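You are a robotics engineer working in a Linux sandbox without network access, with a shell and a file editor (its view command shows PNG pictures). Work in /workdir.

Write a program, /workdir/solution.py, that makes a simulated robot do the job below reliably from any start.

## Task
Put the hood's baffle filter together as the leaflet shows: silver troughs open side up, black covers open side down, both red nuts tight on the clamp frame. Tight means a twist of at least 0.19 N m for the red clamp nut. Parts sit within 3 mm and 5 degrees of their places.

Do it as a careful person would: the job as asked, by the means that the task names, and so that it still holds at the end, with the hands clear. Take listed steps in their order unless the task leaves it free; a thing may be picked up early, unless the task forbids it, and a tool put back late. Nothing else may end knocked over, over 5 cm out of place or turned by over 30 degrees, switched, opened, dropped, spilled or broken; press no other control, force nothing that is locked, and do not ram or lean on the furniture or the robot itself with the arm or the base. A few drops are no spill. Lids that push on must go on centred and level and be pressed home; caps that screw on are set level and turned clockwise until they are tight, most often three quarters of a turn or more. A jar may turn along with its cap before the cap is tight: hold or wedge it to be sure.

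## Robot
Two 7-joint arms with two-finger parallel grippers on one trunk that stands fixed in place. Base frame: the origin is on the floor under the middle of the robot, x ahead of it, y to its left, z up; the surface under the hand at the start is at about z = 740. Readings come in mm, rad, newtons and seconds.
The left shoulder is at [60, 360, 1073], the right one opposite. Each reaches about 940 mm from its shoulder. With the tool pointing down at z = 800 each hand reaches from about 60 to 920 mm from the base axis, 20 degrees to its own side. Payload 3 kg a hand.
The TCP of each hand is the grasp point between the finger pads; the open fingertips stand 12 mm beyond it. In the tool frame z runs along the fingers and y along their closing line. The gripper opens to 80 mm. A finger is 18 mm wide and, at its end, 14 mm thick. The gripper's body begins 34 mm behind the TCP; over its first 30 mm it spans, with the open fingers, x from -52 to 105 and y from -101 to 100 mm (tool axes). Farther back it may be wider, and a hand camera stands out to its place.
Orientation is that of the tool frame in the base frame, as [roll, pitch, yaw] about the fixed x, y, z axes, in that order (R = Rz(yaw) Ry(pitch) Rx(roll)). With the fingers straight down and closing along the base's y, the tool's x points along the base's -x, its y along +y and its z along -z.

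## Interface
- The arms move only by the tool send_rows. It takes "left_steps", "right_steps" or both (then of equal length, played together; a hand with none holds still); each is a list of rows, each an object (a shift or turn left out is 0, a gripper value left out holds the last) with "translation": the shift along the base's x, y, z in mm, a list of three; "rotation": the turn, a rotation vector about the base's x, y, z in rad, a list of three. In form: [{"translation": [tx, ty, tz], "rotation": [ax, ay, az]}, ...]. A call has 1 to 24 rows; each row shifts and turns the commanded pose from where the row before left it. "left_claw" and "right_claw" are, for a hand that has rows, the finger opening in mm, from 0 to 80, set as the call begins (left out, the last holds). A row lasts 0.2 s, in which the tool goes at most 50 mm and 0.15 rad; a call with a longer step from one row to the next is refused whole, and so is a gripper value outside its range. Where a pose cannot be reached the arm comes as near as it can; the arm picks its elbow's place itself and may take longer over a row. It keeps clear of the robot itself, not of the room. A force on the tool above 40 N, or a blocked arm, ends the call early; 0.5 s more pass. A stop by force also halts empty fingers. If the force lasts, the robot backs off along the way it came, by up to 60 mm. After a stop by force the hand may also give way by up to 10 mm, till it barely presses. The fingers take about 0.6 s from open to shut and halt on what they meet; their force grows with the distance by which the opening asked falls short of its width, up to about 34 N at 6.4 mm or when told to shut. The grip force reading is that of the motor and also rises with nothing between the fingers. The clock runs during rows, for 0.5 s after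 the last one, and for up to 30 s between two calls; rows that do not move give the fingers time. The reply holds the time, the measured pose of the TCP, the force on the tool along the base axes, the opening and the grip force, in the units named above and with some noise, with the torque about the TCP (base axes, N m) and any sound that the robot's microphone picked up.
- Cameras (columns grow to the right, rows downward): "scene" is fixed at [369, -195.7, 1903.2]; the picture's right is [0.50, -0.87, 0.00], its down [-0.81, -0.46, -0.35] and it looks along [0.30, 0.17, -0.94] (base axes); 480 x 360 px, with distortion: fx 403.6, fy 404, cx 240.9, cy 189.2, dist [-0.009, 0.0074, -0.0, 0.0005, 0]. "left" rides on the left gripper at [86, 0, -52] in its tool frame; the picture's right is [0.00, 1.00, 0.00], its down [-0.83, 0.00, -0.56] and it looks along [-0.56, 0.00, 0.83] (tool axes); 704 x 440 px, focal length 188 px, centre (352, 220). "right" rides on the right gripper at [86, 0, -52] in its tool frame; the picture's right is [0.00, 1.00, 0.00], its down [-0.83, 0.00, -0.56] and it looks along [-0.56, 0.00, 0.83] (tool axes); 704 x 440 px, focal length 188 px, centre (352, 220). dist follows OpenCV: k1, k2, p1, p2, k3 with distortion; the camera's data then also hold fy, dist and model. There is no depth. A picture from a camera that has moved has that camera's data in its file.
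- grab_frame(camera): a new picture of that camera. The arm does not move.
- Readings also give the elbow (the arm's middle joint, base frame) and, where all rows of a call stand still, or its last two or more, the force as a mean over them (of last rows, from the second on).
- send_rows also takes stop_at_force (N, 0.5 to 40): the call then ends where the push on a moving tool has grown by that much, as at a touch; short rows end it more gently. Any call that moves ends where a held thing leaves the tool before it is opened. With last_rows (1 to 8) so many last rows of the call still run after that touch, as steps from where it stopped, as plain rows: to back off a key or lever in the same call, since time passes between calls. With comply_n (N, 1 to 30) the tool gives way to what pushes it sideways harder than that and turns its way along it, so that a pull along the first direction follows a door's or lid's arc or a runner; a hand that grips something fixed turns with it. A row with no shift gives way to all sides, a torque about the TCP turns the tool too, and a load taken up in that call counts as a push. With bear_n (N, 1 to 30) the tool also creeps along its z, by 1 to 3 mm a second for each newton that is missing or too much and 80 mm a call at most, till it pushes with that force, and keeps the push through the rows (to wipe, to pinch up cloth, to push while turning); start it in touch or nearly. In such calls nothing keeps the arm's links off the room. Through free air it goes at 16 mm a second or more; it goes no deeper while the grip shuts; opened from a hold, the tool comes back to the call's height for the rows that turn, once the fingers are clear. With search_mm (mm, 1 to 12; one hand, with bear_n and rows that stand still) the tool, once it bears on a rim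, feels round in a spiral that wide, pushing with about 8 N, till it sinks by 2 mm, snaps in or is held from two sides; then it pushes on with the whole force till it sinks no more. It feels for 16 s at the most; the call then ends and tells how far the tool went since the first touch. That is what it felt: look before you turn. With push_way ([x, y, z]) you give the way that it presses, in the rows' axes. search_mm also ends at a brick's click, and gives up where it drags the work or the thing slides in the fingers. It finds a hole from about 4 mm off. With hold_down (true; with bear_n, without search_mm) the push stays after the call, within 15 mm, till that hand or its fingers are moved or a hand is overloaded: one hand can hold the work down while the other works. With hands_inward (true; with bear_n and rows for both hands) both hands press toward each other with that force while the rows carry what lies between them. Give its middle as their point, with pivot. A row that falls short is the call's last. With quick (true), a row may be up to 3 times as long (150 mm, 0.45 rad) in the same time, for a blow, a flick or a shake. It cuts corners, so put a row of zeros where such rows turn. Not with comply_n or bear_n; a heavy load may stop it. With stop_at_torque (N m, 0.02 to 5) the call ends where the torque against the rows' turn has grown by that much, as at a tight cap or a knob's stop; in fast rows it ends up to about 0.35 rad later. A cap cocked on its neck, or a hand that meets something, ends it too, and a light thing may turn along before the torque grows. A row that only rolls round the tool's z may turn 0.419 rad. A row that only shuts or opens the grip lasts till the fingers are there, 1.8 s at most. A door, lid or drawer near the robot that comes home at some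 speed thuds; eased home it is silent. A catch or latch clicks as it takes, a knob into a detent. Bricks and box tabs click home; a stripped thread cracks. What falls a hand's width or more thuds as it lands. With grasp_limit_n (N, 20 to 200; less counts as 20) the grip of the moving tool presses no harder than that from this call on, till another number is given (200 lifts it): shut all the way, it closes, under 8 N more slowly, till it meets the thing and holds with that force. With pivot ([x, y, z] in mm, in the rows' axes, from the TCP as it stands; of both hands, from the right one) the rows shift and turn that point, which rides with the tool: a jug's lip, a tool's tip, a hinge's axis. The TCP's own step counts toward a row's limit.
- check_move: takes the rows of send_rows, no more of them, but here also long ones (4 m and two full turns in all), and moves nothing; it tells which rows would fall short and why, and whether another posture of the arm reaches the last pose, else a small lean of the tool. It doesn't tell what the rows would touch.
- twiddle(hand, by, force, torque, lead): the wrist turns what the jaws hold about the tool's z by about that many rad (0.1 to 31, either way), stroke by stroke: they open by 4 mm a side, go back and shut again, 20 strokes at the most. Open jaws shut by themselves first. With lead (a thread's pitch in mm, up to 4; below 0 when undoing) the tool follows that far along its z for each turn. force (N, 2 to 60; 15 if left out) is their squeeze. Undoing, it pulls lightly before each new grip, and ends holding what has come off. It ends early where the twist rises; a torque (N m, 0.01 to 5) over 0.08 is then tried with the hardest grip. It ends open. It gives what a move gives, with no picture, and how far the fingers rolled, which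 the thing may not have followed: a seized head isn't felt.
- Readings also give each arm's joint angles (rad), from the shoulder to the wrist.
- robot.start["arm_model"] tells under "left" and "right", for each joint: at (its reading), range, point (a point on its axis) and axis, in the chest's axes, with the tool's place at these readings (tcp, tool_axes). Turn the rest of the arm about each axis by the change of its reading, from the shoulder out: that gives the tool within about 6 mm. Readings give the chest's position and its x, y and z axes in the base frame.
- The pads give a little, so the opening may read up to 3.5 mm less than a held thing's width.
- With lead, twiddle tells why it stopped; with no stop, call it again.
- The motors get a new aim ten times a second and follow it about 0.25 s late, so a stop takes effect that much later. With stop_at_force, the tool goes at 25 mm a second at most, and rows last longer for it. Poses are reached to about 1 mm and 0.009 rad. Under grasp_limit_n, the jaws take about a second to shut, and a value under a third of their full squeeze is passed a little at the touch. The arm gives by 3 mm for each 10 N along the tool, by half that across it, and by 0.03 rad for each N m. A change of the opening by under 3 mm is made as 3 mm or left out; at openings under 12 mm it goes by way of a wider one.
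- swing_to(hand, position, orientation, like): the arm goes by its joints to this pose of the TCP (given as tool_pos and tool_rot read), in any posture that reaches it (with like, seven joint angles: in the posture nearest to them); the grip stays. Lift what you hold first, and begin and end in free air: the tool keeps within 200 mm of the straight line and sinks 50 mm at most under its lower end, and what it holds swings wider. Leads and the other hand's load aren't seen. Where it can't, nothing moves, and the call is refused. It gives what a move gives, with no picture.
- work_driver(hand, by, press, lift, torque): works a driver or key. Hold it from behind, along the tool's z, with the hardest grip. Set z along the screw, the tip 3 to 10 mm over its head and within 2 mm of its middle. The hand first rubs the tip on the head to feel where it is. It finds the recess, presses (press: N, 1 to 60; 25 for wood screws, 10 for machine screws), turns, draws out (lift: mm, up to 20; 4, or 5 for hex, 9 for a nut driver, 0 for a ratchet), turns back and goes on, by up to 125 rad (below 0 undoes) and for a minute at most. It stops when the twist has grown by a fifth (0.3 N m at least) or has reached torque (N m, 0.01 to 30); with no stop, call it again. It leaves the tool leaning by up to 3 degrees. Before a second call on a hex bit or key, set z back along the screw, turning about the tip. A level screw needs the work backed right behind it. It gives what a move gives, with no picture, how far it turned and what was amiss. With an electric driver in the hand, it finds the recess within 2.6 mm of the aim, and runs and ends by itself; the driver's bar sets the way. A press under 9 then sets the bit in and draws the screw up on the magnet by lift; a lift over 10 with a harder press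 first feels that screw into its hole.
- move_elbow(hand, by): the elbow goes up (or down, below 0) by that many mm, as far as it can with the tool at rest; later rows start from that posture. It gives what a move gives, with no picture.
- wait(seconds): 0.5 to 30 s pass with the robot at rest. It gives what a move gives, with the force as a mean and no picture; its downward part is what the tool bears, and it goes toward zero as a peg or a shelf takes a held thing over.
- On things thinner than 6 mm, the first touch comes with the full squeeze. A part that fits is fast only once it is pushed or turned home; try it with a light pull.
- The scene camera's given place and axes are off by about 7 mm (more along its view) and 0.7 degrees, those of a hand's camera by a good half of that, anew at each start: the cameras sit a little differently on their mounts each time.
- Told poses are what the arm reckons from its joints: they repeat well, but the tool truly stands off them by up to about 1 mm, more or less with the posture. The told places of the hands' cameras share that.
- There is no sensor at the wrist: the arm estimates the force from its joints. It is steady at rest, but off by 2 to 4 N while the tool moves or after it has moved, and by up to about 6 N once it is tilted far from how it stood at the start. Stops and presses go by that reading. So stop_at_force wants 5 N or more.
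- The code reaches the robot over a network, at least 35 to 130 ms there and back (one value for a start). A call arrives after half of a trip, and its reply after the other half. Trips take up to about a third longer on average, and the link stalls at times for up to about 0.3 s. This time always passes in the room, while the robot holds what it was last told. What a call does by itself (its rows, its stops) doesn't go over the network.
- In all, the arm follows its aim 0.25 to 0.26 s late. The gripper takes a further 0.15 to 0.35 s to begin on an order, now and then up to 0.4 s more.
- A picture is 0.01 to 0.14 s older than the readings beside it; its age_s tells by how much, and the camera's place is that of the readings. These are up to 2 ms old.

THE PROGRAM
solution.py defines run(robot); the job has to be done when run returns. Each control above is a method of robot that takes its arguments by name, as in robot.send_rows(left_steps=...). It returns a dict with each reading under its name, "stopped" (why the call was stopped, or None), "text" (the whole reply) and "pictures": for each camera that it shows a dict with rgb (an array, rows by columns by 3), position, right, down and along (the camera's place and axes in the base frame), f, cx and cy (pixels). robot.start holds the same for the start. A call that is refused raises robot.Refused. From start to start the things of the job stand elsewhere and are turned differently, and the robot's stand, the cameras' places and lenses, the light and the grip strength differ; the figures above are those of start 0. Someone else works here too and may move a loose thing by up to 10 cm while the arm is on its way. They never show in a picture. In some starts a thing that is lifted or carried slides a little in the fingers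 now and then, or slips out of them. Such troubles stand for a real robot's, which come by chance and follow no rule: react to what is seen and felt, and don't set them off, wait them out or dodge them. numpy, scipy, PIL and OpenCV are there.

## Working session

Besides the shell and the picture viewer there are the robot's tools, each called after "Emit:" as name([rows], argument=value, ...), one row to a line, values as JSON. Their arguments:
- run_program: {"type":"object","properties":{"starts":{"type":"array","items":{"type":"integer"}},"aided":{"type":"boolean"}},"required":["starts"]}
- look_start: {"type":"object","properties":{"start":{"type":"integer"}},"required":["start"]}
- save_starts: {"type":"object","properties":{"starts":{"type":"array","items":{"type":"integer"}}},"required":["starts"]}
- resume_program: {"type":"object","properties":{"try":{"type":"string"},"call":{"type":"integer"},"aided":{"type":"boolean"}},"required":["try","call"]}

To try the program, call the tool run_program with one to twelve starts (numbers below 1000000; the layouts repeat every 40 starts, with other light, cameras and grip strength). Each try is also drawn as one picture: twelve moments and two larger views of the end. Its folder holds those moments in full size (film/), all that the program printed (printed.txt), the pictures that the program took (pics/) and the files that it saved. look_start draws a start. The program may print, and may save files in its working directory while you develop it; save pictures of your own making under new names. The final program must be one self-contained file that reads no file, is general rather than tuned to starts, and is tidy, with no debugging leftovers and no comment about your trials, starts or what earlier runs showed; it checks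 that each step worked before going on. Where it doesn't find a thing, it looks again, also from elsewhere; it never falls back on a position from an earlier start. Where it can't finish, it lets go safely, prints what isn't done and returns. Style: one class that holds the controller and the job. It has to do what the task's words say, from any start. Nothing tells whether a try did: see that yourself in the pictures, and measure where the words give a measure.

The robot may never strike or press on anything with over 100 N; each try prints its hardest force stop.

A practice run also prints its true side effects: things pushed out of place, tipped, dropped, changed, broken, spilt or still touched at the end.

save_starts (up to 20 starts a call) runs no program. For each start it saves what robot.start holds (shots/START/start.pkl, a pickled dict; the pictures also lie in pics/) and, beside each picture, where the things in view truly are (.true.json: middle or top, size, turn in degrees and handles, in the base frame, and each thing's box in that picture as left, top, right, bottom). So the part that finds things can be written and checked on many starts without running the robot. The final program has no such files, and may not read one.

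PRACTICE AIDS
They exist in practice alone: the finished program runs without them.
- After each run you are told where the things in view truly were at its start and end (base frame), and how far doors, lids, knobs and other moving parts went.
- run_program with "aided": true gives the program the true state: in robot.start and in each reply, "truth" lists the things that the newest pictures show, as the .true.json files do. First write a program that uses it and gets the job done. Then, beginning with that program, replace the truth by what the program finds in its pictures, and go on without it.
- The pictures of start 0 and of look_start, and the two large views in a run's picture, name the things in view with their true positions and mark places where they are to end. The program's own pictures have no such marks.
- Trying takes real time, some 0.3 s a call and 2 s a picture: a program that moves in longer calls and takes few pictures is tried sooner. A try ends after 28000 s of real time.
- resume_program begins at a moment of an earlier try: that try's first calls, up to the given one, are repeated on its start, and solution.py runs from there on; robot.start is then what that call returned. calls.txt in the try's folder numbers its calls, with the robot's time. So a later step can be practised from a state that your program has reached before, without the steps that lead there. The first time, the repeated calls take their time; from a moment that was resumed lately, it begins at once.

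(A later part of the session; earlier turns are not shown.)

```bash
cd /workdir; sed -n 1,420p core.py
```

```text
"""Puts the hood's baffle filter together: four troughs, three covers, the clamp frame and two nuts.

Lengths are in mm and poses are 4x4 matrices in the base frame. A part's own axes have their origin
in the middle of its underside, and x along its length.
"""
from collections import Counter
from functools import lru_cache
from itertools import combinations, islice, product
from types import SimpleNamespace

import cv2
import numpy as np
from numpy.linalg import inv, norm
from scipy.optimize import least_squares
from scipy.spatial.transform import Rotation


def pose(x=0.0, y=0.0, z=0.0, yaw=0.0, pitch=0.0, roll=0.0):
    """The matrix of a place and turn; arrays give a stack of them."""
    x, y, z, yaw, pitch, roll = np.broadcast_arrays(x, y, z, yaw, pitch, roll)
    T = np.zeros(x.shape + (4, 4))
    angles = np.stack([roll, pitch, yaw], -1).reshape(-1, 3)
    T[..., :3, :3] = Rotation.from_euler('xyz', angles).as_matrix().reshape(x.shape + (3, 3))
    T[..., 3] = np.stack([x, y, z, np.ones(x.shape)], -1)
    return T


def unpack(T):
    """The six numbers that pose() takes."""
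    return np.r_[T[:3, 3], Rotation.from_matrix(T[:3, :3]).as_euler('xyz')[::-1]]


def nudge(d):
    """A small step [x, y, z, about x, about y, about z] as a pose; turns count in mm at 100 mm."""
    return pose(d[0], d[1], d[2], d[5] / 100, d[4] / 100, d[3] / 100)


def raised(T, by):
    return pose(z=by) @ T


def carry(T, points):
    """The points as a pose, or each of a stack of poses, places them."""
    return points @ np.swapaxes(T[..., :3, :3], -1, -2) + T[..., None, :3, 3]


def heading(T):
    return np.arctan2(T[1, 0], T[0, 0])


def apart(A, B):
    """The distance between two poses, seen from above."""
    return norm((A - B)[:2, 3])


def level(T, z):
    """The pose laid level at that height."""
    return pose(T[0, 3], T[1, 3], z, heading(T))


def wrap(angle, period=2 * np.pi):
    return (angle + period / 2) % period - period / 2


def mirrored(*boxes):
    """Boxes (x0, x1, y0, y1, z0, z1) with their mirror images in x and y, as pairs of corners."""
    found = {(*sorted((sx * b[0], sx * b[1])), *sorted((sy * b[2], sy * b[3])), b[4], b[5])
             for b in boxes for sx in (1, -1) for sy in (1, -1)}
    return np.array(sorted(found), float).reshape(-1, 3, 2).transpose(0, 2, 1)


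def corners(box):
    return np.array(list(product(*box.T)))


def box_edges(boxes):
    return [(a, b) for box in boxes for a, b in combinations(corners(box), 2) if (a != b).sum() == 1]


def wire(boxes, spacing):
    """Points along the edges of the boxes."""
    return np.vstack([np.linspace(a, b, 2 + int(norm(b - a) / spacing)) for a, b in box_edges(boxes)])


def box_distance(boxes, points):
    """Each point's distance to the nearest box; below zero inside one."""
    out = np.maximum(boxes[:, 0] - points[:, None], points[:, None] - boxes[:, 1])
    return (norm(np.maximum(out, 0), axis=2) + np.minimum(out.max(2), 0)).min(1)


def shape(boxes, edges=None, rings=()):
    """A solid made of boxes, with points along its sharp edges and the edges' directions there."""
    points, ways = [], []
    for a, b in box_edges(boxes) if edges is None else edges:
        length = norm(b - a)
        n, way = int(length / (1.5 if length < 41 else 3)), (b - a) / length
        line = a + np.outer(np.arange(n) + 0.5, b - a) / max(n, 1)
        if edges is None:
            beside = 0.1 * np.array([s for s in product((-1, 1), repeat=3) if s @ way > 0]) * (1 - way)
            line = line[(sum(1 * (box_distance(boxes, line + s) < 0) for s in beside) % 2 == 1) & (n > 2)]
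        points += list(line)
        ways += [way] * len(line)
    for x, z, radius in rings:
        for a in np.linspace(0, 2 * np.pi, int(radius * 6), endpoint=False):
            points.append([x + radius * np.cos(a), radius * np.sin(a), z])
            ways.append([-np.sin(a), np.cos(a), 0])
    points, first = np.unique(np.round(points, 2), axis=0, return_index=True)
    size = boxes[:, 1].max(0)
    hull = mirrored((-size[0], size[0], -size[1], size[1], 0, size[2]))
    return SimpleNamespace(boxes=boxes, points=points, ways=np.array(ways)[first], size=size, hull=hull,
                           corners=corners(hull[0]))


def finger_boxes(opening):
    o = opening / 2
    return mirrored((-9, 9, o, o + 14, -8, 12), (-10, 10, o + 2, o + 20, -18, -8), (-11, 11, o + 8, o + 26, -36, -18))


@lru_cache
def finger_points(opening):
    return wire(finger_boxes(opening), 2)


TABLE = 740.0  # The height of the mat.
STUD = 111.0  # From the frame's middle to each stud.
TIGHT = 0.2  # The twist in N m that a nut has to bear.
NUT_GRIP = 28.0  # The most squeeze in N at which the fingers slip on a tight nut and don't shove the frame.
NUT_MIDDLE = np.array([[0, 0, 10.0]])

SHAPES = {
    'frame': shape(mirrored((102, 120, -100, 100, 0, 24.5), (-102, 102, 94, 100, 0, 24.5), (-102, 102, 64, 94, 0, 3.5),
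                            (-16.2, 16.2, 81, 94, 0, 21.2), (37.8, 70.2, 81, 94, 0, 21.2),
                            (-6, 6, 66.5, 81, 0, 13), (48, 60, 66.5, 81, 0, 13), (109, 113, -2, 2, 24.5, 40))),
    'trough': shape(mirrored((-80, 80, -18, 18, 0, 1.5), (-80, 80, 18.5, 19.9, 2, 14)),
                    mirrored((-80, 80, 20, 20, 14, 14), (-80, 80, 18.5, 18.5, 14, 14), (-80, 80, 19.9, 19.9, 2, 2),
                             (80, 80, -17, 17, 1.5, 1.5), (80, 80, -17, 17, 0, 0), (80, 80, 20, 20, 3, 14))),
    'cover': shape(mirrored((-93, 93, -18, 18, 12.5, 14), (-93, 93, 18.5, 19.7, 0, 12)),
                   mirrored((-93, 93, 19.7, 19.7, 12.2, 12.2), (-93, 93, 19.8, 19.8, 0, 0),
                            (93, 93, -17, 17, 14, 14), (93, 93, 19.8, 19.8, 0, 11))),
    'clamp': shape(mirrored((100, 120, -100, 100, 0.6, 3), (-100, 100, 82, 100, 0.6, 3), (-100, 100, -8, 8, 0.6, 3),
                            (-39, 39, -6, 6, 20, 31.5)), rings=[(-STUD, 3, 4), (STUD, 3, 4)]),
    'nut': shape(mirrored((-11.2, 11.2, -4, 4, 5, 15), (-4, 4, -11.2, 11.2, 5, 15), (-8.4, 8.4, -8.4, 8.4, 5, 15),
                          (-5.9, 5.9, -3.4, 3.4, 0, 5), (-3.4, 3.4, -5.9, 5.9, 0, 5)),
                 [], rings=[(0, 15, 12), (0, 15, 2.75), (0, 5, 12), (0, 0, 7), (0, 0, 2.75)]),
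}
# A trough with the edges of its inside too, which tell its pose when it lies among other things.
SHAPES['open trough'] = shape(SHAPES['trough'].boxes,
                              mirrored((-80, 80, 19.5, 19.5, 14.1, 14.1), (-80, 80, 17.7, 17.7, 2, 2),
                                       (-80, 80, 19.9, 19.9, 2, 2), (80, 80, -17, 17, 1.5, 1.5),
                                       (80, 80, 20, 20, 3, 14)))

HALVES = (0, np.pi)
ALL_ROUND = np.arange(24) * np.pi / 12

# The places in the frame's axes, in the leaflet's order, and how far aside of them there is room for the fingers.
SEATS = ([('trough', pose(x, 0, 4, np.pi / 2), side) for x, side in ((-81, -19), (-27, -19), (27, -19), (81, 19))]
         + [('cover', pose(x, 0, 11, np.pi / 2), 0) for x in (-54, 54, 0)]
         + [('clamp', pose(0, 0, 25), 0)] + [('nut', pose(x, 0, 28), 0) for x in (-STUD, STUD)])

# How each kind is held.
#   turns, backs, sides: the tool's turns on the part, and its shifts back and aside from the part's middle
#   top, depths: the height of what is gripped, and how far below that the fingertips reach
#   wide, width, release: the openings to come with, to expect and to let go with
#   hover, checks: heights of the part's underside over the table on its way in
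#   drop: the most that it may fall in its guides
#   middle, spots: the height of its middle under the fingertips, and where they may press to draw it along
HOLDS = {
    'trough': SimpleNamespace(turns=HALVES, backs=(10, 25, 40), sides=(-19.25, 19.25), top=14, depths=(9.5, 6.5),
                              wide=18, width=2.4, release=12, hover=28, checks=(18,), drop=9,
                              middle=3.3, spots=list(product((0, -35, 35, -68, 68), (0, -7, 7), [1.5]))),
    'cover': SimpleNamespace(turns=HALVES, backs=(14, 28, 42), sides=(0,), top=14, depths=(10, 6.5),
                             wide=54, width=39.5, release=47, hover=28, checks=(), drop=9,
                             middle=14.2, spots=list(product((0, -40, 40, -78, 78), (0, -12, 12), [14]))),
    'clamp': SimpleNamespace(turns=HALVES, backs=(12, 22), sides=(0,), top=32, depths=(14,),
                             wide=34, width=12, release=30, hover=44, checks=(36,), drop=2,
                             middle=32.4, spots=list(product((0, -110, 110), (-91, 91), [3]))),
    'nut': SimpleNamespace(turns=np.arange(16) * np.pi / 8, backs=(0,), sides=(0,), top=15, depths=(12.5,),
                           wide=37, width=25, release=37, hover=45, drop=9, spots=[(0, 0, 15)]),
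    'frame': SimpleNamespace(turns=(-np.pi / 2, np.pi / 2), backs=(35, 70, -35), sides=(-STUD, STUD), top=24.5,
                             depths=(6, 3.9), wide=32, width=19, release=32),
}

# The robot: the tool pointing down, and the hand's body in the tool's axes.
DOWN = np.diag([-1.0, 1.0, -1.0, 1.0])
SIDE = {'left': 1, 'right': -1}
SHOULDER = {hand: np.array([60.0, 360.0 * side, 1073.0]) for hand, side in SIDE.items()}
PARK = {'left': pose(540, 370, 1230) @ DOWN, 'right': pose(540, -450, 1230) @ DOWN}
GRIPPER = wire(mirrored((-52, 52, -101, 101, -110, -34), (-60, 60, -60, 60, -290, -110)), 25)
GRIPPER = np.vstack([GRIPPER, wire([np.array([[0, -30, -100], [108, 30, -34]])], 20)])
PALM = np.array([[-52, -101, -64], [17, 101, -34.5]])
LOOK_HEIGHT = 860.0
STRETCHED = 711.0  # The longest way from shoulder to wrist.

# How far a fit may move a pose, as for nudge().
FLAT = [5, 5, 0.01, 0.01, 0.01, 5]
FREE = [3, 3, 3, 10, 3, 3]

# The map of the table from above.
CELL = 3.0
MAP_X = np.arange(160.0, 1300.0, CELL)
MAP_Y = np.arange(-800.0, 900.0, CELL)
MAP_ORIGIN = np.array([MAP_X[0], MAP_Y[0]])


class Job:
    def __init__(self, robot):
        self.robot = robot
        self.state = dict(robot.start)
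        self.aim = {hand: self.tool(hand) for hand in SIDE}
        self.mount = {hand: np.eye(4) for hand in SIDE}
        self.mat_green = {}
        self.mat = self.leaflet = self.frame = self.held = self.active = None
        self.parts = []
        self.tried, self.misses = Counter(), 0
        self.dice = np.random.default_rng(0)

    # ------------------------------------------------------------------ the job

    def run(self):
        try:
            self.calibrate()
            self.assemble()
        except (RuntimeError, self.robot.Refused) as trouble:
            print('Stopped:', trouble)
        try:
            self.let_go()
            self.use(None)
        except (RuntimeError, self.robot.Refused) as trouble:
            print('Could not clear the hands:', trouble)
        missing = [kind for seat, (kind, *_) in enumerate(SEATS) if not self.seated(seat)]
        print('Not done: ' + ', '.join(missing) if missing else 'The filter is together and both nuts are tight.')

    def assemble(self):
        """Fills the seats in the leaflet's order. Where it sees no way on, it looks again before it gives up."""
        doubts = 0
        for _ in range(70):
            seat = self.next_seat()
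            if seat is None:
                return
            try:
                self.fill(seat)
            except RuntimeError:
                doubts += 1
                if doubts > 4:
                    raise
                self.look_again(seat)

    def look_again(self, seat):
        """Looks over the mat, and from close by for the seat's parts that lie askew or may lie in the frame."""
        kind, place, _ = SEATS[seat]
        self.survey()
        if not self.loose(kind):
            self.parts.append(SimpleNamespace(kind=kind, T=self.frame.T @ place, seat=None))
        for part in self.loose(kind):
            if not self.on_mat(part):
                self.locate(self.nearer_hand(part.T), part)

    def seated(self, seat):
        return next((part for part in self.parts if part.seat == seat), None)

    def next_seat(self):
        return next((seat for seat in range(len(SEATS)) if not self.seated(seat)), None)

    @staticmethod
    def on_mat(part):
        return abs(part.T[2, 3] - TABLE) < 0.1

    @staticmethod
    def tipped(part):
        return part.kind == 'nut' and part.T[2, 2] < 0.87

    def loose(self, kind):
        return [part for part in self.parts if part.kind == kind and part.seat is None]

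    def fill(self, seat):
        """Takes one step towards filling the seat: makes room, brings a part nearer, or sets one in."""
        kind = SEATS[seat][0]
        if not self.loose(kind):
            raise RuntimeError('cannot find the next ' + kind)
        plan = self.frame_plan(seat)
        if plan:
            return self.shift_frame(plan)
        for part in self.loose(kind):
            if self.stud_under(part):
                return self.drive(part)
        parts = [part for part in self.loose(kind) if not self.on_mat(part)][:1] or self.loose(kind)
        plan = not self.tipped(parts[0]) and self.direct_plan(seat, parts)
        if plan:
            if self.pick(plan):
                self.set_in(plan, seat)
            return
        plan = self.righting_plan(parts[0]) if self.tipped(parts[0]) else self.relay_plan(seat, parts)
        if not plan:
            return self.drag(self.drag_plan(parts))
        if self.pick(plan):
            self.set_down(plan.goal)

    def calibrate(self):
        """Finds the things, and how each hand's camera sits on its mount."""
        self.survey()
        for hand in SIDE:
            for attempt in range(3):
                views = self.look_around(hand, self.frame.T, np.array([-1.3, 0, 1.3]) + 0.15 * attempt)
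                frame, share = self.fit_mount(views, self.frame.T)
                if share > 0.5:
                    self.move_frame(frame)
                    break
                self.mount[hand] = np.eye(4)
                self.survey()
            else:
                raise RuntimeError('cannot make out the frame with the %s camera' % hand)
        self.survey()

    def survey(self):
        """Looks over the whole mat from three poses of each hand, new ones each time, and notes what lies where.

        A frame that has moved is then measured from close by.
        """
        self.use(None)
        views = []
        scatter = self.dice.uniform(-1, 0, (3, 3)) * (20, 10, 0.1)
        for x, y, yaw in ((680, 240, 1.2), (690, 330, -1.2), (450, 300, 0.0)) + scatter:
            self.glide({hand: pose(x, side * y, 1040, side * yaw) @ DOWN for hand, side in SIDE.items()}, claw=20)
            for hand in SIDE:
                self.unwind(hand)
                views.append(self.look(hand))
        self.glide(PARK)
        before = self.frame and self.frame.T
        self.read_map(self.top_map(views))
        if before is not None and self.frame.T is not before:
            self.find_frame(self.look_around(self.nearer_hand(self.frame.T), self.frame.T, (-0.6, 0.6)), 12)

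    def look_around(self, hand, T, turns):
        """Views of a place with the hand turned by these angles from straight out."""
        self.use(hand)
        views = []
        for turn in turns:
            self.travel(hand, self.vantage(hand, T, turn), claw=80)
            views.append(self.look(hand))
        return views

    def pick(self, plan):
        """Grips the part and lifts it. False if it is not where it was or is not held."""
        hand, part = plan.hand, plan.part
        if not self.take_hold(plan):
            return False
        self.misses = 0
        in_hand = inv(self.tool(hand) @ plan.skew) @ part.T
        self.held = SimpleNamespace(hand=hand, part=part, T=in_hand, origin=part.T, lost=False)
        self.lift()
        if self.holding() and (self.tipped(part) or self.find_held(self.look(hand), first=True)):
            return True
        self.recover()
        return False

    def lift(self):
        """Raises the held part straight up to where it clears all others."""
        hand, part = self.held.hand, self.held.part
        lowest = carry(part.T, SHAPES[part.kind].corners)[:, 2].min()
        self.glide({hand: raised(self.aim[hand], max(0, self.tallest() + 12 - lowest))}, step=15)

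    def take_hold(self, plan):
        """Shuts the fingers on the part where the plan says."""
        hand, hold = plan.hand, HOLDS[plan.part.kind]
        if not self.approach(plan, hold.wide):
            return False
        if self.lower(hand, plan.part.T @ plan.grip):
            self.grip(hand, 0)
            if abs(self.opening(hand) - hold.width) < 1.4 + 0.03 * hold.width:
                return True
            self.grip(hand, hold.wide)
        self.rise(hand)
        self.missed(plan)
        return False

    def missed(self, plan):
        """Looks anew for a part that was not as expected: over the whole mat, and every other time from close by."""
        self.misses += 1
        if plan.part is self.frame or self.on_mat(plan.part) and self.misses % 2:
            self.survey()
        else:
            self.locate(plan.hand, plan.part)

    def approach(self, plan, opening):
        """Comes to just over the part, looking at it from high and from low. False if plans must change."""
        hand, part = plan.hand, plan.part
        self.use(hand)
        for height in (100, 36):
            before = part.T
            if height == 100:
                self.travel(hand, raised(part.T @ plan.grip, height), claw=opening)
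            else:
                self.glide({hand: raised(part.T @ plan.grip, height)})
            if not self.find(self.look(hand), part):
                self.missed(plan)
                return False
            if self.gap(part.kind, before, part.T) > 9:
                return False
        self.tried[plan.key] += 1
        return self.settle(hand, raised(part.T @ plan.grip, 20), 0.8)

    def set_in(self, plan, seat):
        """Brings the held part over its seat, lines it up by sight and lets it in."""
        hand, part, hold = plan.hand, plan.part, HOLDS[plan.part.kind]

        def wanted(height):
            return raised(self.frame.T @ plan.seat, height - plan.seat[2, 3]) @ inv(self.held.T)

        def off(height):
            return self.gap(part.kind, part.T, wanted(height) @ self.held.T, flat=True)

        def observe(span):
            view = self.look(hand)
            if self.holding():
                self.find_held(view)
            return self.holding() and self.find_frame([view], span)

        standoff = wanted(self.tallest() + 14 - TABLE) @ pose(30)
        self.travel(hand, standoff if self.can_go(hand, standoff) else standoff @ pose(-30))
        if not (self.holding() and observe(16)):
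```

```bash
cd /workdir; cp core.py core_043.py; cp core.py solution.py; python -c "import solution; print('ok')"; sed -n 420,900p core.py
```

```text
ok
        if not (self.holding() and observe(16)):
            return self.recover()
        for _ in range(3):
            last = self.release_height(part, self.frame.T @ plan.seat, inv(self.held.T))
            if last is None or not self.can_go(hand, wanted(last), spare=-8):
                break
            self.glide({hand: wanted(self.tallest() + 14 - TABLE)}, step=25)
            self.glide({hand: wanted(hold.hover)}, step=15)
            for _ in range(5):
                if not (self.settle(hand, wanted(hold.hover), 0.45) and observe(3)):
                    return self.recover()
                if off(hold.hover) < 0.6:
                    break
            if part.kind == 'nut':
                return self.start_nut(seat)
            for height in (*hold.checks, last):
                gripped = self.held.T
                down = self.lower(hand, wanted(height))
                if not self.holding():
                    return self.recover()
                self.find_held(self.look(hand))
                if self.gap(part.kind, gripped, self.held.T) > 1.8 or not down:
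                    tip = (inv(gripped) @ self.held.T)[2, 0]  # An end that caught has gone up: keep away from it.
                    plan.seat = plan.seat @ pose(-0.8 * np.sign(tip) * (abs(tip) > 0.015))
                    break
            else:
                self.held = None
                self.grip(hand, hold.release)
                part.T = self.frame.T @ plan.seat
                return self.press_home(part, seat) or self.locate(hand, part)
            self.glide({hand: raised(self.aim[hand], TABLE + hold.hover + 8 - part.T[2, 3])}, step=8)
            if not observe(6):
                break
        self.recover()

    def press_home(self, part, seat):
        """Feels with the shut fingertips whether the part lies down in the seat; rubs it in if it is on an edge."""
        place = self.frame.T @ SEATS[seat][1]
        place = place @ pose(yaw=np.pi * (place[:3, 0] @ part.T[:3, 0] < 0))
        start = pose(*part.T[:2, 3], place[2, 3] + HOLDS[part.kind].middle + 12, heading(place))
        ways = [(hand, start @ pose(yaw=turn) @ pose(-20) @ DOWN) for hand in SIDE for turn in HALVES]
        hand, T = min(ways, key=lambda way: (not self.can_go(*way, reach=STRETCHED), way[0] != self.active,
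                                             -way[1][:3, 0] @ self.aim[way[0]][:3, 0]))

        def high():
            return self.tool(hand)[2, 3] - T[2, 3]

        self.use(hand)
        self.travel(hand, raised(T, 50), claw=0)
        self.glide({hand: raised(T, 28)})
        if self.settle(hand, raised(T, 28), 1.2):
            if self.lower(hand, raised(T, 13)):
                self.lower(hand, raised(T, 2), step=2)
                self.bear(hand, 6, rows=4)
            for shift in ((place - part.T)[:2, 3], *np.outer((3, -6, 3), place[:2, 1])):
                if 2.3 < high() < 15:
                    self.bear(hand, 6, rows=4, shift=shift / 4)
        part.seat = seat if abs(high()) < 2.3 else None
        self.rise(hand)
        if part.seat is not None:
            part.T = place
        return part.seat is not None

    def locate(self, hand, part, may_press=True):
        """Finds where a part that was lost or let go has come to rest."""
        for _ in range(2):
            before = part.T
            views = self.look_around(hand, before, (-1.5, -0.8, 0, 0.8, 1.5))
            self.find_frame(views, 44 if part.kind == 'nut' else 16)
            found = self.find_nut(views, part) if part.kind == 'nut' else self.find_fallen(views, part)
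            if self.on_mat(part) or apart(part.T, before) < 35:
                break
        if found:
            seat = self.seat_near(part)
            if may_press and seat is not None:
                if not self.press_home(part, seat):
                    self.locate(hand, part, may_press=False)
            elif not self.on_mat(part) and self.stud_under(part) is None:
                self.survey()
            return
        count = len(self.parts)
        self.parts = [other for other in self.parts if other is not part]
        self.survey()
        if len(self.parts) < count:
            self.parts.append(part)
            for seat, (kind, place, _) in enumerate(SEATS):
                part.T = self.frame.T @ place
                if may_press and kind == part.kind != 'nut' and not self.seated(seat) and self.press_home(part, seat):
                    return
            part.T = self.frame.T @ pose(*self.dice.uniform(-70, 70, 2), 25, self.dice.uniform(0, np.pi))

    def start_nut(self, seat):
        """Sets the held nut on its stud, gives it the first turn and goes on to drive it."""
        hand, nut = self.held.hand, self.held.part

        def sunk():
            return nut.T[2, 3] < TABLE + 37.5

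        self.lower(hand, raised(self.frame.T @ SEATS[seat][1], 8) @ inv(self.held.T))
        if self.holding():
            self.bear(hand, 5, rows=5)
        if self.holding() and not sunk():
            self.bear(hand, 5, search_mm=4)
        if not (self.holding() and sunk() and nut.T[2, 3] > TABLE + 31):
            return self.recover()
        self.roll(hand, self.roll_room(hand, 1), bear_n=5)
        self.held = None
        nut.T = raised(self.frame.T @ SEATS[seat][1], 5)
        self.drive(nut, hand)

    def stud_under(self, part):
        """The open seat on whose stud this nut sits, or None."""
        for seat, (kind, place, _) in enumerate(SEATS):
            T = inv(self.frame.T @ place) @ part.T
            if (kind == part.kind == 'nut' and not self.seated(seat)
                    and norm(T[:2, 3]) < 6 and -3 < T[2, 3] < 11 and T[2, 2] > 0.98):
                return seat
        return None

    def drive(self, nut, hand=None):
        """Turns a nut on its stud clockwise, stroke by stroke, until it is tight. The hand, if given, is at the nut."""
        seat, hold = self.stud_under(nut), HOLDS['nut']
        if not hand:
            hand = min(self.seat_hands(seat, self.frame.T), key=lambda hand: hand != self.active)
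            self.use(hand)
            self.travel(hand, self.over(hand, nut.T, LOOK_HEIGHT), claw=hold.release)
            self.glide({hand: self.over(hand, nut.T, TABLE + 70)})
        self.grip(hand, hold.release)
        axis, firm, limit = self.tool(hand), 0, NUT_GRIP
        for _ in range(28):
            if not self.find_on_stud(self.look(hand), nut, seat):
                break
            down = nut.T[2, 3] < TABLE + 30.2
            if down and firm >= 3:
                nut.seat = seat
                break
            if self.gap('nut', axis, nut.T, flat=True) > 3:
                axis = nut.T
            self.roll(hand, self.roll_room(hand, -1))
            self.settle(hand, pose(*axis[:2, 3], TABLE + 45.5, heading(self.tool(hand) @ DOWN)) @ DOWN, 0.9)
            self.grip(hand, 0, grasp_limit_n=limit)
            if abs(self.opening(hand) - hold.width) > 2.5:
                break
            if self.state[hand + '_grip_force'] > NUT_GRIP:
                limit -= 1.5
            firm += self.stroke(hand, test=down)
        self.grip(hand, hold.wide, grasp_limit_n=200)
        self.rise(hand)
        if nut.seat is None:
            self.locate(hand, nut)

    def stroke(self, hand, test):
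        """Turns the gripped nut and lets go of it. True if a test shows it to be tight.

        A tight nut stands still while the fingers ride up and down over its knurls. A test follows that in short
        steps and ends at one where they bear best; the twist is what the reading falls by as they open.
        """
        def twist():
            return self.state[hand + '_wrist_torque'][2]

        self.roll(hand, self.roll_room(hand, 1) - 1.1 * test)
        twists, widths = [twist()], [self.opening(hand)]
        for step in range(11 * test):
            if widths[-1] < HOLDS['nut'].width - 2.5 or step >= 6 and twists[-1] >= max(twists) - 0.06:
                break
            self.roll(hand, 0.1)
            twists.append(twist())
            widths.append(self.opening(hand))
        self.grip(hand, HOLDS['nut'].release)
        steps = np.diff(widths)
        return min(steps[steps > 0].sum(), -steps[steps < 0].sum()) > 0.15 and twists[-1] - twist() > TIGHT

    def set_down(self, goal):
        """Lays the held part on the mat."""
        hand, part = self.held.hand, self.held.part
        self.travel(hand, raised(goal, self.tallest() + 12 - TABLE) @ inv(self.held.T))
        if not self.holding():
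            return self.recover()
        self.glide({hand: raised(goal, 10) @ inv(self.held.T)}, step=15)
        for _ in range(2):
            if self.lower(hand, raised(goal, 0.5) @ inv(self.held.T)):
                break
        self.held, part.T = None, goal
        self.grip(hand, HOLDS[part.kind].wide)
        self.rise(hand)
        if part.kind == 'nut':
            self.locate(hand, part)

    def let_go(self):
        """Lays whatever is held on a free spot of the mat, or else back where it came from."""
        held = self.held
        if held and self.holding():
            self.lift()
            spots = (spot for spare in (30, 10, -8) for spot in self.spots(held.part, held.hand, inv(held.T), spare))
            self.set_down(next(spots, held.origin))
        self.held = None

    def recover(self):
        """After a slip or a miss: frees the hand and finds out anew where things lie."""
        held = self.held
        if self.holding():
            self.let_go()
            self.survey()
            for part in [part for part in self.parts if part.seat is not None and self.on_top(part)]:
                if not self.press_home(part, part.seat):
                    self.locate(held.hand, part)
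        else:
            self.held = None
            self.locate(held.hand, held.part)

    def on_top(self, part):
        """Whether this seated part lies free, with nothing on it and no nut holding it."""
        later = [other for other in self.parts if other.kind != part.kind and (other.seat or 0) > part.seat]
        return part.kind != 'nut' and all(other.kind == 'cover' and apart(other.T, part.T) > 40 for other in later)

    def shift_frame(self, plan):
        """Slides the frame by a rail to where the hands can work on it."""
        if self.take_hold(plan):
            self.glide({plan.hand: plan.goal @ inv(self.frame.T) @ self.aim[plan.hand]}, step=8)
            self.move_frame(plan.goal)
            self.grip(plan.hand, HOLDS['frame'].release)
            self.rise(plan.hand)
            self.survey()

    def drag(self, plan):
        """Presses the shut fingertips on a part that cannot be gripped and draws it to where it can."""
        hand = plan.hand
        if self.approach(plan, 0):
            self.lower(hand, raised(plan.part.T @ plan.grip, 1))
            self.bear(hand, 6, rows=3)
            n = int(norm(plan.shift) / 7) + 1
            self.bear(hand, 6, rows=n, shift=plan.shift / n)
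            plan.part.T = pose(*plan.shift) @ plan.part.T
            self.rise(hand)
            if not self.on_mat(plan.part):
                self.locate(hand, plan.part)

    # ------------------------------------------------------------------ planning

    def others(self, part):
        return [(other.kind, other.T) for other in [self.frame, *self.parts] if other is not part]

    def tallest(self):
        """The height of the highest thing that a carried part has to clear."""
        return max(carry(T, SHAPES[kind].corners)[:, 2].max() for kind, T in self.others(self.held and self.held.part))

    def move_frame(self, T):
        for part in self.parts:
            if part.seat is not None:
                part.T = T @ inv(self.frame.T) @ part.T
        self.frame.T = T

    @staticmethod
    def gap(kind, A, B, flat=False):
        """How far a corner of the shape lies from itself between two poses, along the second one's axes."""
        if kind == 'nut':
            return abs(A - B)[:2 if flat else 3, 3].max()
        points = SHAPES[kind].corners
        return abs(carry(inv(B) @ A, points) - points)[:, :2 if flat else 3].max()

    @staticmethod
    def wrist(hand, T):
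        """The way from the shoulder to the middle of the wrist at this pose of the tool."""
        line = T[:3, 3] - 207 * T[:3, 2] - SHOULDER[hand]
        out = line - (line @ T[:3, 2]) * T[:3, 2]
        return line - 88 * out / norm(out)

    @staticmethod
    def wrist_roll(hand, T):
        """About where the last joint stands at this pose of the tool."""
        x, y = T[:2, 3] - SHOULDER[hand][:2]
        return wrap(SIDE[hand] * (heading(T @ DOWN) - np.arctan2(y, x)) + 0.785) - 0.785

    def room(self, points):
        """How far the points keep from the walls and from the leaning leaflet."""
        x, y, z = carry(inv(self.leaflet), points).T
        leaflet = np.max([0.9 * (0.47 * z - 96 - x), abs(y) - 210, z - 265], axis=0)
        return min(leaflet.min(), self.mat.left + 5 - points[:, 1].max(), self.mat.back - points[:, 0].max())

    def can_go(self, hand, T, spare=0.0, reach=698.0):
        """Whether the arm reaches this pose of the tool, with the hand clear of walls, leaflet and table."""
        stretch = norm(self.wrist(hand, T))
        if not (245 + spare < stretch < reach - spare and T[1, 3] * SIDE[hand] > -260 + spare):
            return False
        points = carry(T, GRIPPER)
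        return (-3.2 + spare / 100 < self.wrist_roll(hand, T) < 1.7 - spare / 100
                and self.room(points) > 14 + spare and points[:, 2].min() > TABLE + 5)

    def clearance(self, points, part):
        """How far the points keep from all things but this part."""
        least = 99.0
        for kind, T in self.others(part):
            local = carry(inv(T), points)
            local = local[box_distance(SHAPES[kind].hull, local) < 30]
            if len(local):
                least = min(least, box_distance(SHAPES[kind].boxes, local).min())
        return least

    def hand_fits(self, T, opening, part, margin):
        fingers = carry(T, finger_points(opening))
        return (fingers[:, 2].min() > TABLE + 0.5 and self.clearance(fingers, part) > margin
                and self.clearance(carry(T, GRIPPER), part) > 6)

    def hulls_apart(self, part, T):
        """How far the part at T keeps from the other things that are not fixed to it, seen from above."""
        own = SHAPES[part.kind].hull
        least = 99.0
        for other in [self.frame, *self.parts]:
            if other is not part and other.seat is None and apart(other.T, T) < 340:
                hull = SHAPES[other.kind].hull
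                for A, B, a, b in ((T, other.T, own, hull), (other.T, T, hull, own)):
                    points = carry(inv(B) @ A, wire(a * [1, 1, 0], 12)) * [1, 1, 0] + [0, 0, 7]
                    least = min(least, box_distance(b, points).min())
        return least

    def lies_well(self, part, T, margin):
        """Whether the part would lie on the mat at T, apart from everything else."""
        points = carry(T, wire(SHAPES[part.kind].hull, 20))
        return (points[:, 0].min() > self.mat.near + 10 and points[:, 1].min() > self.mat.right
                and self.room(points) > min(margin, 5) and self.hulls_apart(part, T) > margin)

    def grips(self, part, tilts=(0, 8, 16, -10, -20, -30)):
        """The ways to hold the part, as (cost, turn, pose of the tool in the part's axes)."""
        if self.tipped(part):
            return self.tipped_grips(part)
        hold, ways = HOLDS[part.kind], []
        tilts = np.radians(tilts)
        for turn, back, side, depth, tilt in product(hold.turns, hold.backs, hold.sides, hold.depths, tilts):
            height = hold.top - depth + 12 * np.cos(tilt) + 9 * abs(np.sin(tilt))
            cost = abs(back - hold.backs[0]) / 15 + 12 * abs(tilt) + hold.depths[0] - depth
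            ways.append((cost, turn, pose(yaw=turn) @ pose(-back, side, height, pitch=-tilt) @ DOWN))
        return ways

    def tipped_grips(self, nut):
        """The ways to hold a tipped nut across its rim; those that can bring it nearer to upright cost less."""
        ways, axis = [], nut.T[:3, 2]
        for turn, tilt, x, z in product(ALL_ROUND, np.radians((22, 10, 0, -20, -38)), (0, -4, 4), (4, 8, 10.5)):
            T = pose(*carry(nut.T, NUT_MIDDLE)[0], heading(self.frame.T) + turn, -tilt) @ DOWN @ pose(x, 0, -z)
            if abs(T[:3, 1] @ axis) < 0.3:
                grip = inv(nut.T) @ T
                ways.append((12 * self.best_lean(grip)[0] + z / 4 + abs(x) / 8 + 10 * abs(T[:3, 1] @ axis), turn, grip))
        return ways

    @staticmethod
    def best_lean(grip):
        """The tool's lean that brings a nut in this grip nearest to upright, after how far off that leaves it."""
        leans = np.radians((22, 10, 0, -20, -35, -48, -60))
        off = np.arccos(np.clip((pose(pitch=-leans) @ DOWN @ inv(grip))[:, 2, 2], -1, 1))
        return min(zip(np.maximum(off, 0.25) + 0.1 * abs(leans), leans))

    def picks(self, parts, **how):
        """Every way in which a hand can grip one of the parts, best first.

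        The hand may lean less than a part that lies askew; the jaws then square the part by the skew.
        """
        plans = []
        for part, hand in product(parts, SIDE):
            fallen = not self.on_mat(part)
            shares = (0, 0.5, 1) if fallen and not self.tipped(part) else (0,)
            for (cost, turn, grip), share in product(self.grips(part, **how), shares):
                lean = np.arcsin((part.T @ grip)[2, 1])
                skew = pose(roll=-share * lean)
                T = part.T @ grip @ inv(skew)
                if abs(share * lean) < 0.5 and self.can_go(hand, T, reach=STRETCHED):
                    key = self.next_seat(), hand, grip.tobytes()
                    cost += (abs(self.wrist_roll(hand, T)) / 2 + (hand != self.active) + 3 * (not self.can_go(hand, T))
                             + apart(T, self.frame.T) / 300 + 15 * abs(share * lean) + self.tried[key])
                    plans.append(SimpleNamespace(hand=hand, part=part, turn=turn, grip=inv(part.T) @ T, skew=skew,
                                                 key=key, cost=cost, margin=0.5 if fallen else 2.5))
        for plan in sorted(plans, key=lambda plan: plan.cost):
            if self.hand_fits(plan.part.T @ plan.grip, HOLDS[plan.part.kind].wide, plan.part, plan.margin):
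                yield plan

    def release_height(self, part, place, grip):
        """The lowest height of the part over its place at which the fingers can open, or None."""
        hold = HOLDS[part.kind]
        fingers = carry(place @ grip, finger_points(hold.release))
        for lift in np.arange(0 if part.kind == 'clamp' else 2, hold.drop + 0.1, 0.5):
            if self.clearance(fingers + [0, 0, lift], part) > 1.3:
                return place[2, 3] + lift - TABLE
        return None

    def can_set(self, hand, kind, T, spare=0.0):
        """Whether the hand can work at this pose of the tool over a seat; over a nut it has to turn all round."""
        if kind == 'nut':
            return T[2, 2] < -0.999 and all(self.can_go(hand, self.over(hand, T, T[2, 3], SIDE[hand] * roll), spare)
                                            for roll in np.linspace(-2.9, 1.5, 9))
        return self.can_go(hand, T, spare)

    def seat_hands(self, seat, frame, spare=0.0):
        """The hands that could fill the seat with the frame at this pose."""
        kind, place, side = SEATS[seat]
        hold = HOLDS[kind]
        tools = [frame @ place @ pose(0, side, hold.top + 3, turn) @ pose(-hold.backs[0]) @ DOWN for turn in HALVES]
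        return [hand for hand in SIDE if any(self.can_set(hand, kind, T, spare) for T in tools)]

    def direct_plan(self, seat, parts):
        """The best way to take one of the parts straight to the seat, or None."""
        kind, place, _ = SEATS[seat]
        hands, best = self.seat_hands(seat, self.frame.T), None
        for plan in self.picks(parts, **({'tilts': (0,)} if kind == 'nut' else {})):
            if best and plan.cost > best.cost:
                break
            grip = plan.grip @ plan.skew
            for turn in HOLDS[kind].turns if plan.hand in hands else ():
                where = self.frame.T @ place @ pose(yaw=turn)
                cost = plan.cost + abs(self.wrist_roll(plan.hand, where @ grip)) / 2
                if ((not best or cost < best.cost) and self.can_set(plan.hand, kind, where @ grip)
                        and self.can_go(plan.hand, where @ grip)
                        and self.release_height(plan.part, where, grip) is not None):
                    best = SimpleNamespace(**{**vars(plan), 'cost': cost, 'seat': place @ pose(yaw=turn)})
        return best

    def would_do(self, part, T, test):
        """The result of test() if the part lay at T."""
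        real, part.T = part.T, T
        result = test()
        part.T = real
        return result

    def spots(self, part, hand, grip, spare):
        """Free places on the mat at which the hand can lay the part down with this grip, nearest first."""
        turns = np.radians((0,) if part.kind == 'nut' else (0, 45, -45, 90, -90))
        places = product(range(400, 760, 40), range(-320, 321, 40), turns)
        for x, y, turn in sorted(places, key=lambda place: norm(place[:2] - part.T[:2, 3]) + 40 * abs(place[2])):
            T = pose(x, y, TABLE, heading(part.T) + turn)
            if self.can_go(hand, T @ grip, spare) and self.lies_well(part, T, 28):
                yield T

    def relay_plan(self, seat, parts):
        """A way to carry one of the parts to a free spot from which it can go straight to the seat, or None."""
        hands, tried = self.seat_hands(seat, self.frame.T), set()
        for plan in self.picks(parts):
            part = plan.part
            if (id(part), plan.hand, plan.turn) not in tried:
                tried.add((id(part), plan.hand, plan.turn))
                for plan.goal in self.spots(part, plan.hand, plan.grip @ plan.skew, 10):
                    if (any(self.can_go(hand, self.over(hand, plan.goal, TABLE + 20), 35) for hand in hands)
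                            and self.would_do(part, plan.goal, lambda: self.direct_plan(seat, [part]))):
                        return plan
        return None

    def righting_plan(self, nut):
        """A way to take a tipped nut and to let it go low over the mat, turned towards upright, or None."""
        for plan in islice(self.picks([nut]), 12):
            hand, lean = plan.hand, self.best_lean(plan.grip)[1]
            leaning = pose(pitch=-lean) @ DOWN
            height = TABLE + 1.5 - carry(leaning, np.vstack([GRIPPER, finger_points(0)]))[:, 2].min()
            for spot, turn in product(self.spots(nut, hand, raised(DOWN, 20), 30), (0, -0.7, 0.7)):
                T = self.over(hand, spot, height, turn) @ DOWN @ leaning
                T = raised(T, max(0, TABLE - carry(T @ inv(plan.grip), SHAPES['nut'].points)[:, 2].min()))
                if self.can_go(hand, raised(T, 5), 25) and self.hand_fits(T, HOLDS['nut'].wide, nut, 20):
                    plan.goal = T @ inv(plan.grip)
                    return plan
        return None

    def presses(self, part):
        """The best ways for the shut fingertips to press on the part, as (hand, pose of the tool in its axes)."""
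        form, base, ways = SHAPES[part.kind], np.eye(4), []
        if self.tipped(part):
            top = carry(part.T, form.points)[:, 2].max()
            base = inv(part.T) @ pose(*carry(part.T, NUT_MIDDLE)[0, :2], top - 14.5)
        tilts = np.radians((0, 8, 15, -15, -25, -35))
        for hand, (x, y, z), yaw, tilt in product(SIDE, HOLDS[part.kind].spots, ALL_ROUND, tilts):
            grip = base @ pose(x, y, z, yaw, -tilt) @ pose(9 * np.sign(tilt), 0, 12) @ DOWN
            T = part.T @ grip
            if self.can_go(hand, T, -12):
                ways.append((np.hypot(x, 2 * y) / 30 + 5 * abs(tilt) + abs(self.wrist_roll(hand, T)) / 2
                             + self.tried[self.next_seat(), hand, grip.tobytes()]
                             + 2 * sum(not self.can_go(hand, T, spare) for spare in (0, -4, -8)), hand, grip))
        fitting = ((hand, grip) for _, hand, grip in sorted(ways, key=lambda way: way[0])
                   if self.hand_fits(part.T @ grip, 0, part, 3)
                   and box_distance(form.boxes, carry(grip, finger_points(0))).min() > -0.1)
        return list(islice(fitting, 30))

    def drag_plan(self, parts):
        """Where to press on one of the parts and which way to draw it so that it can be gripped."""
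        first = parts[0]
        points = carry(first.T, SHAPES[first.kind].points)

        def jams(shift):
```

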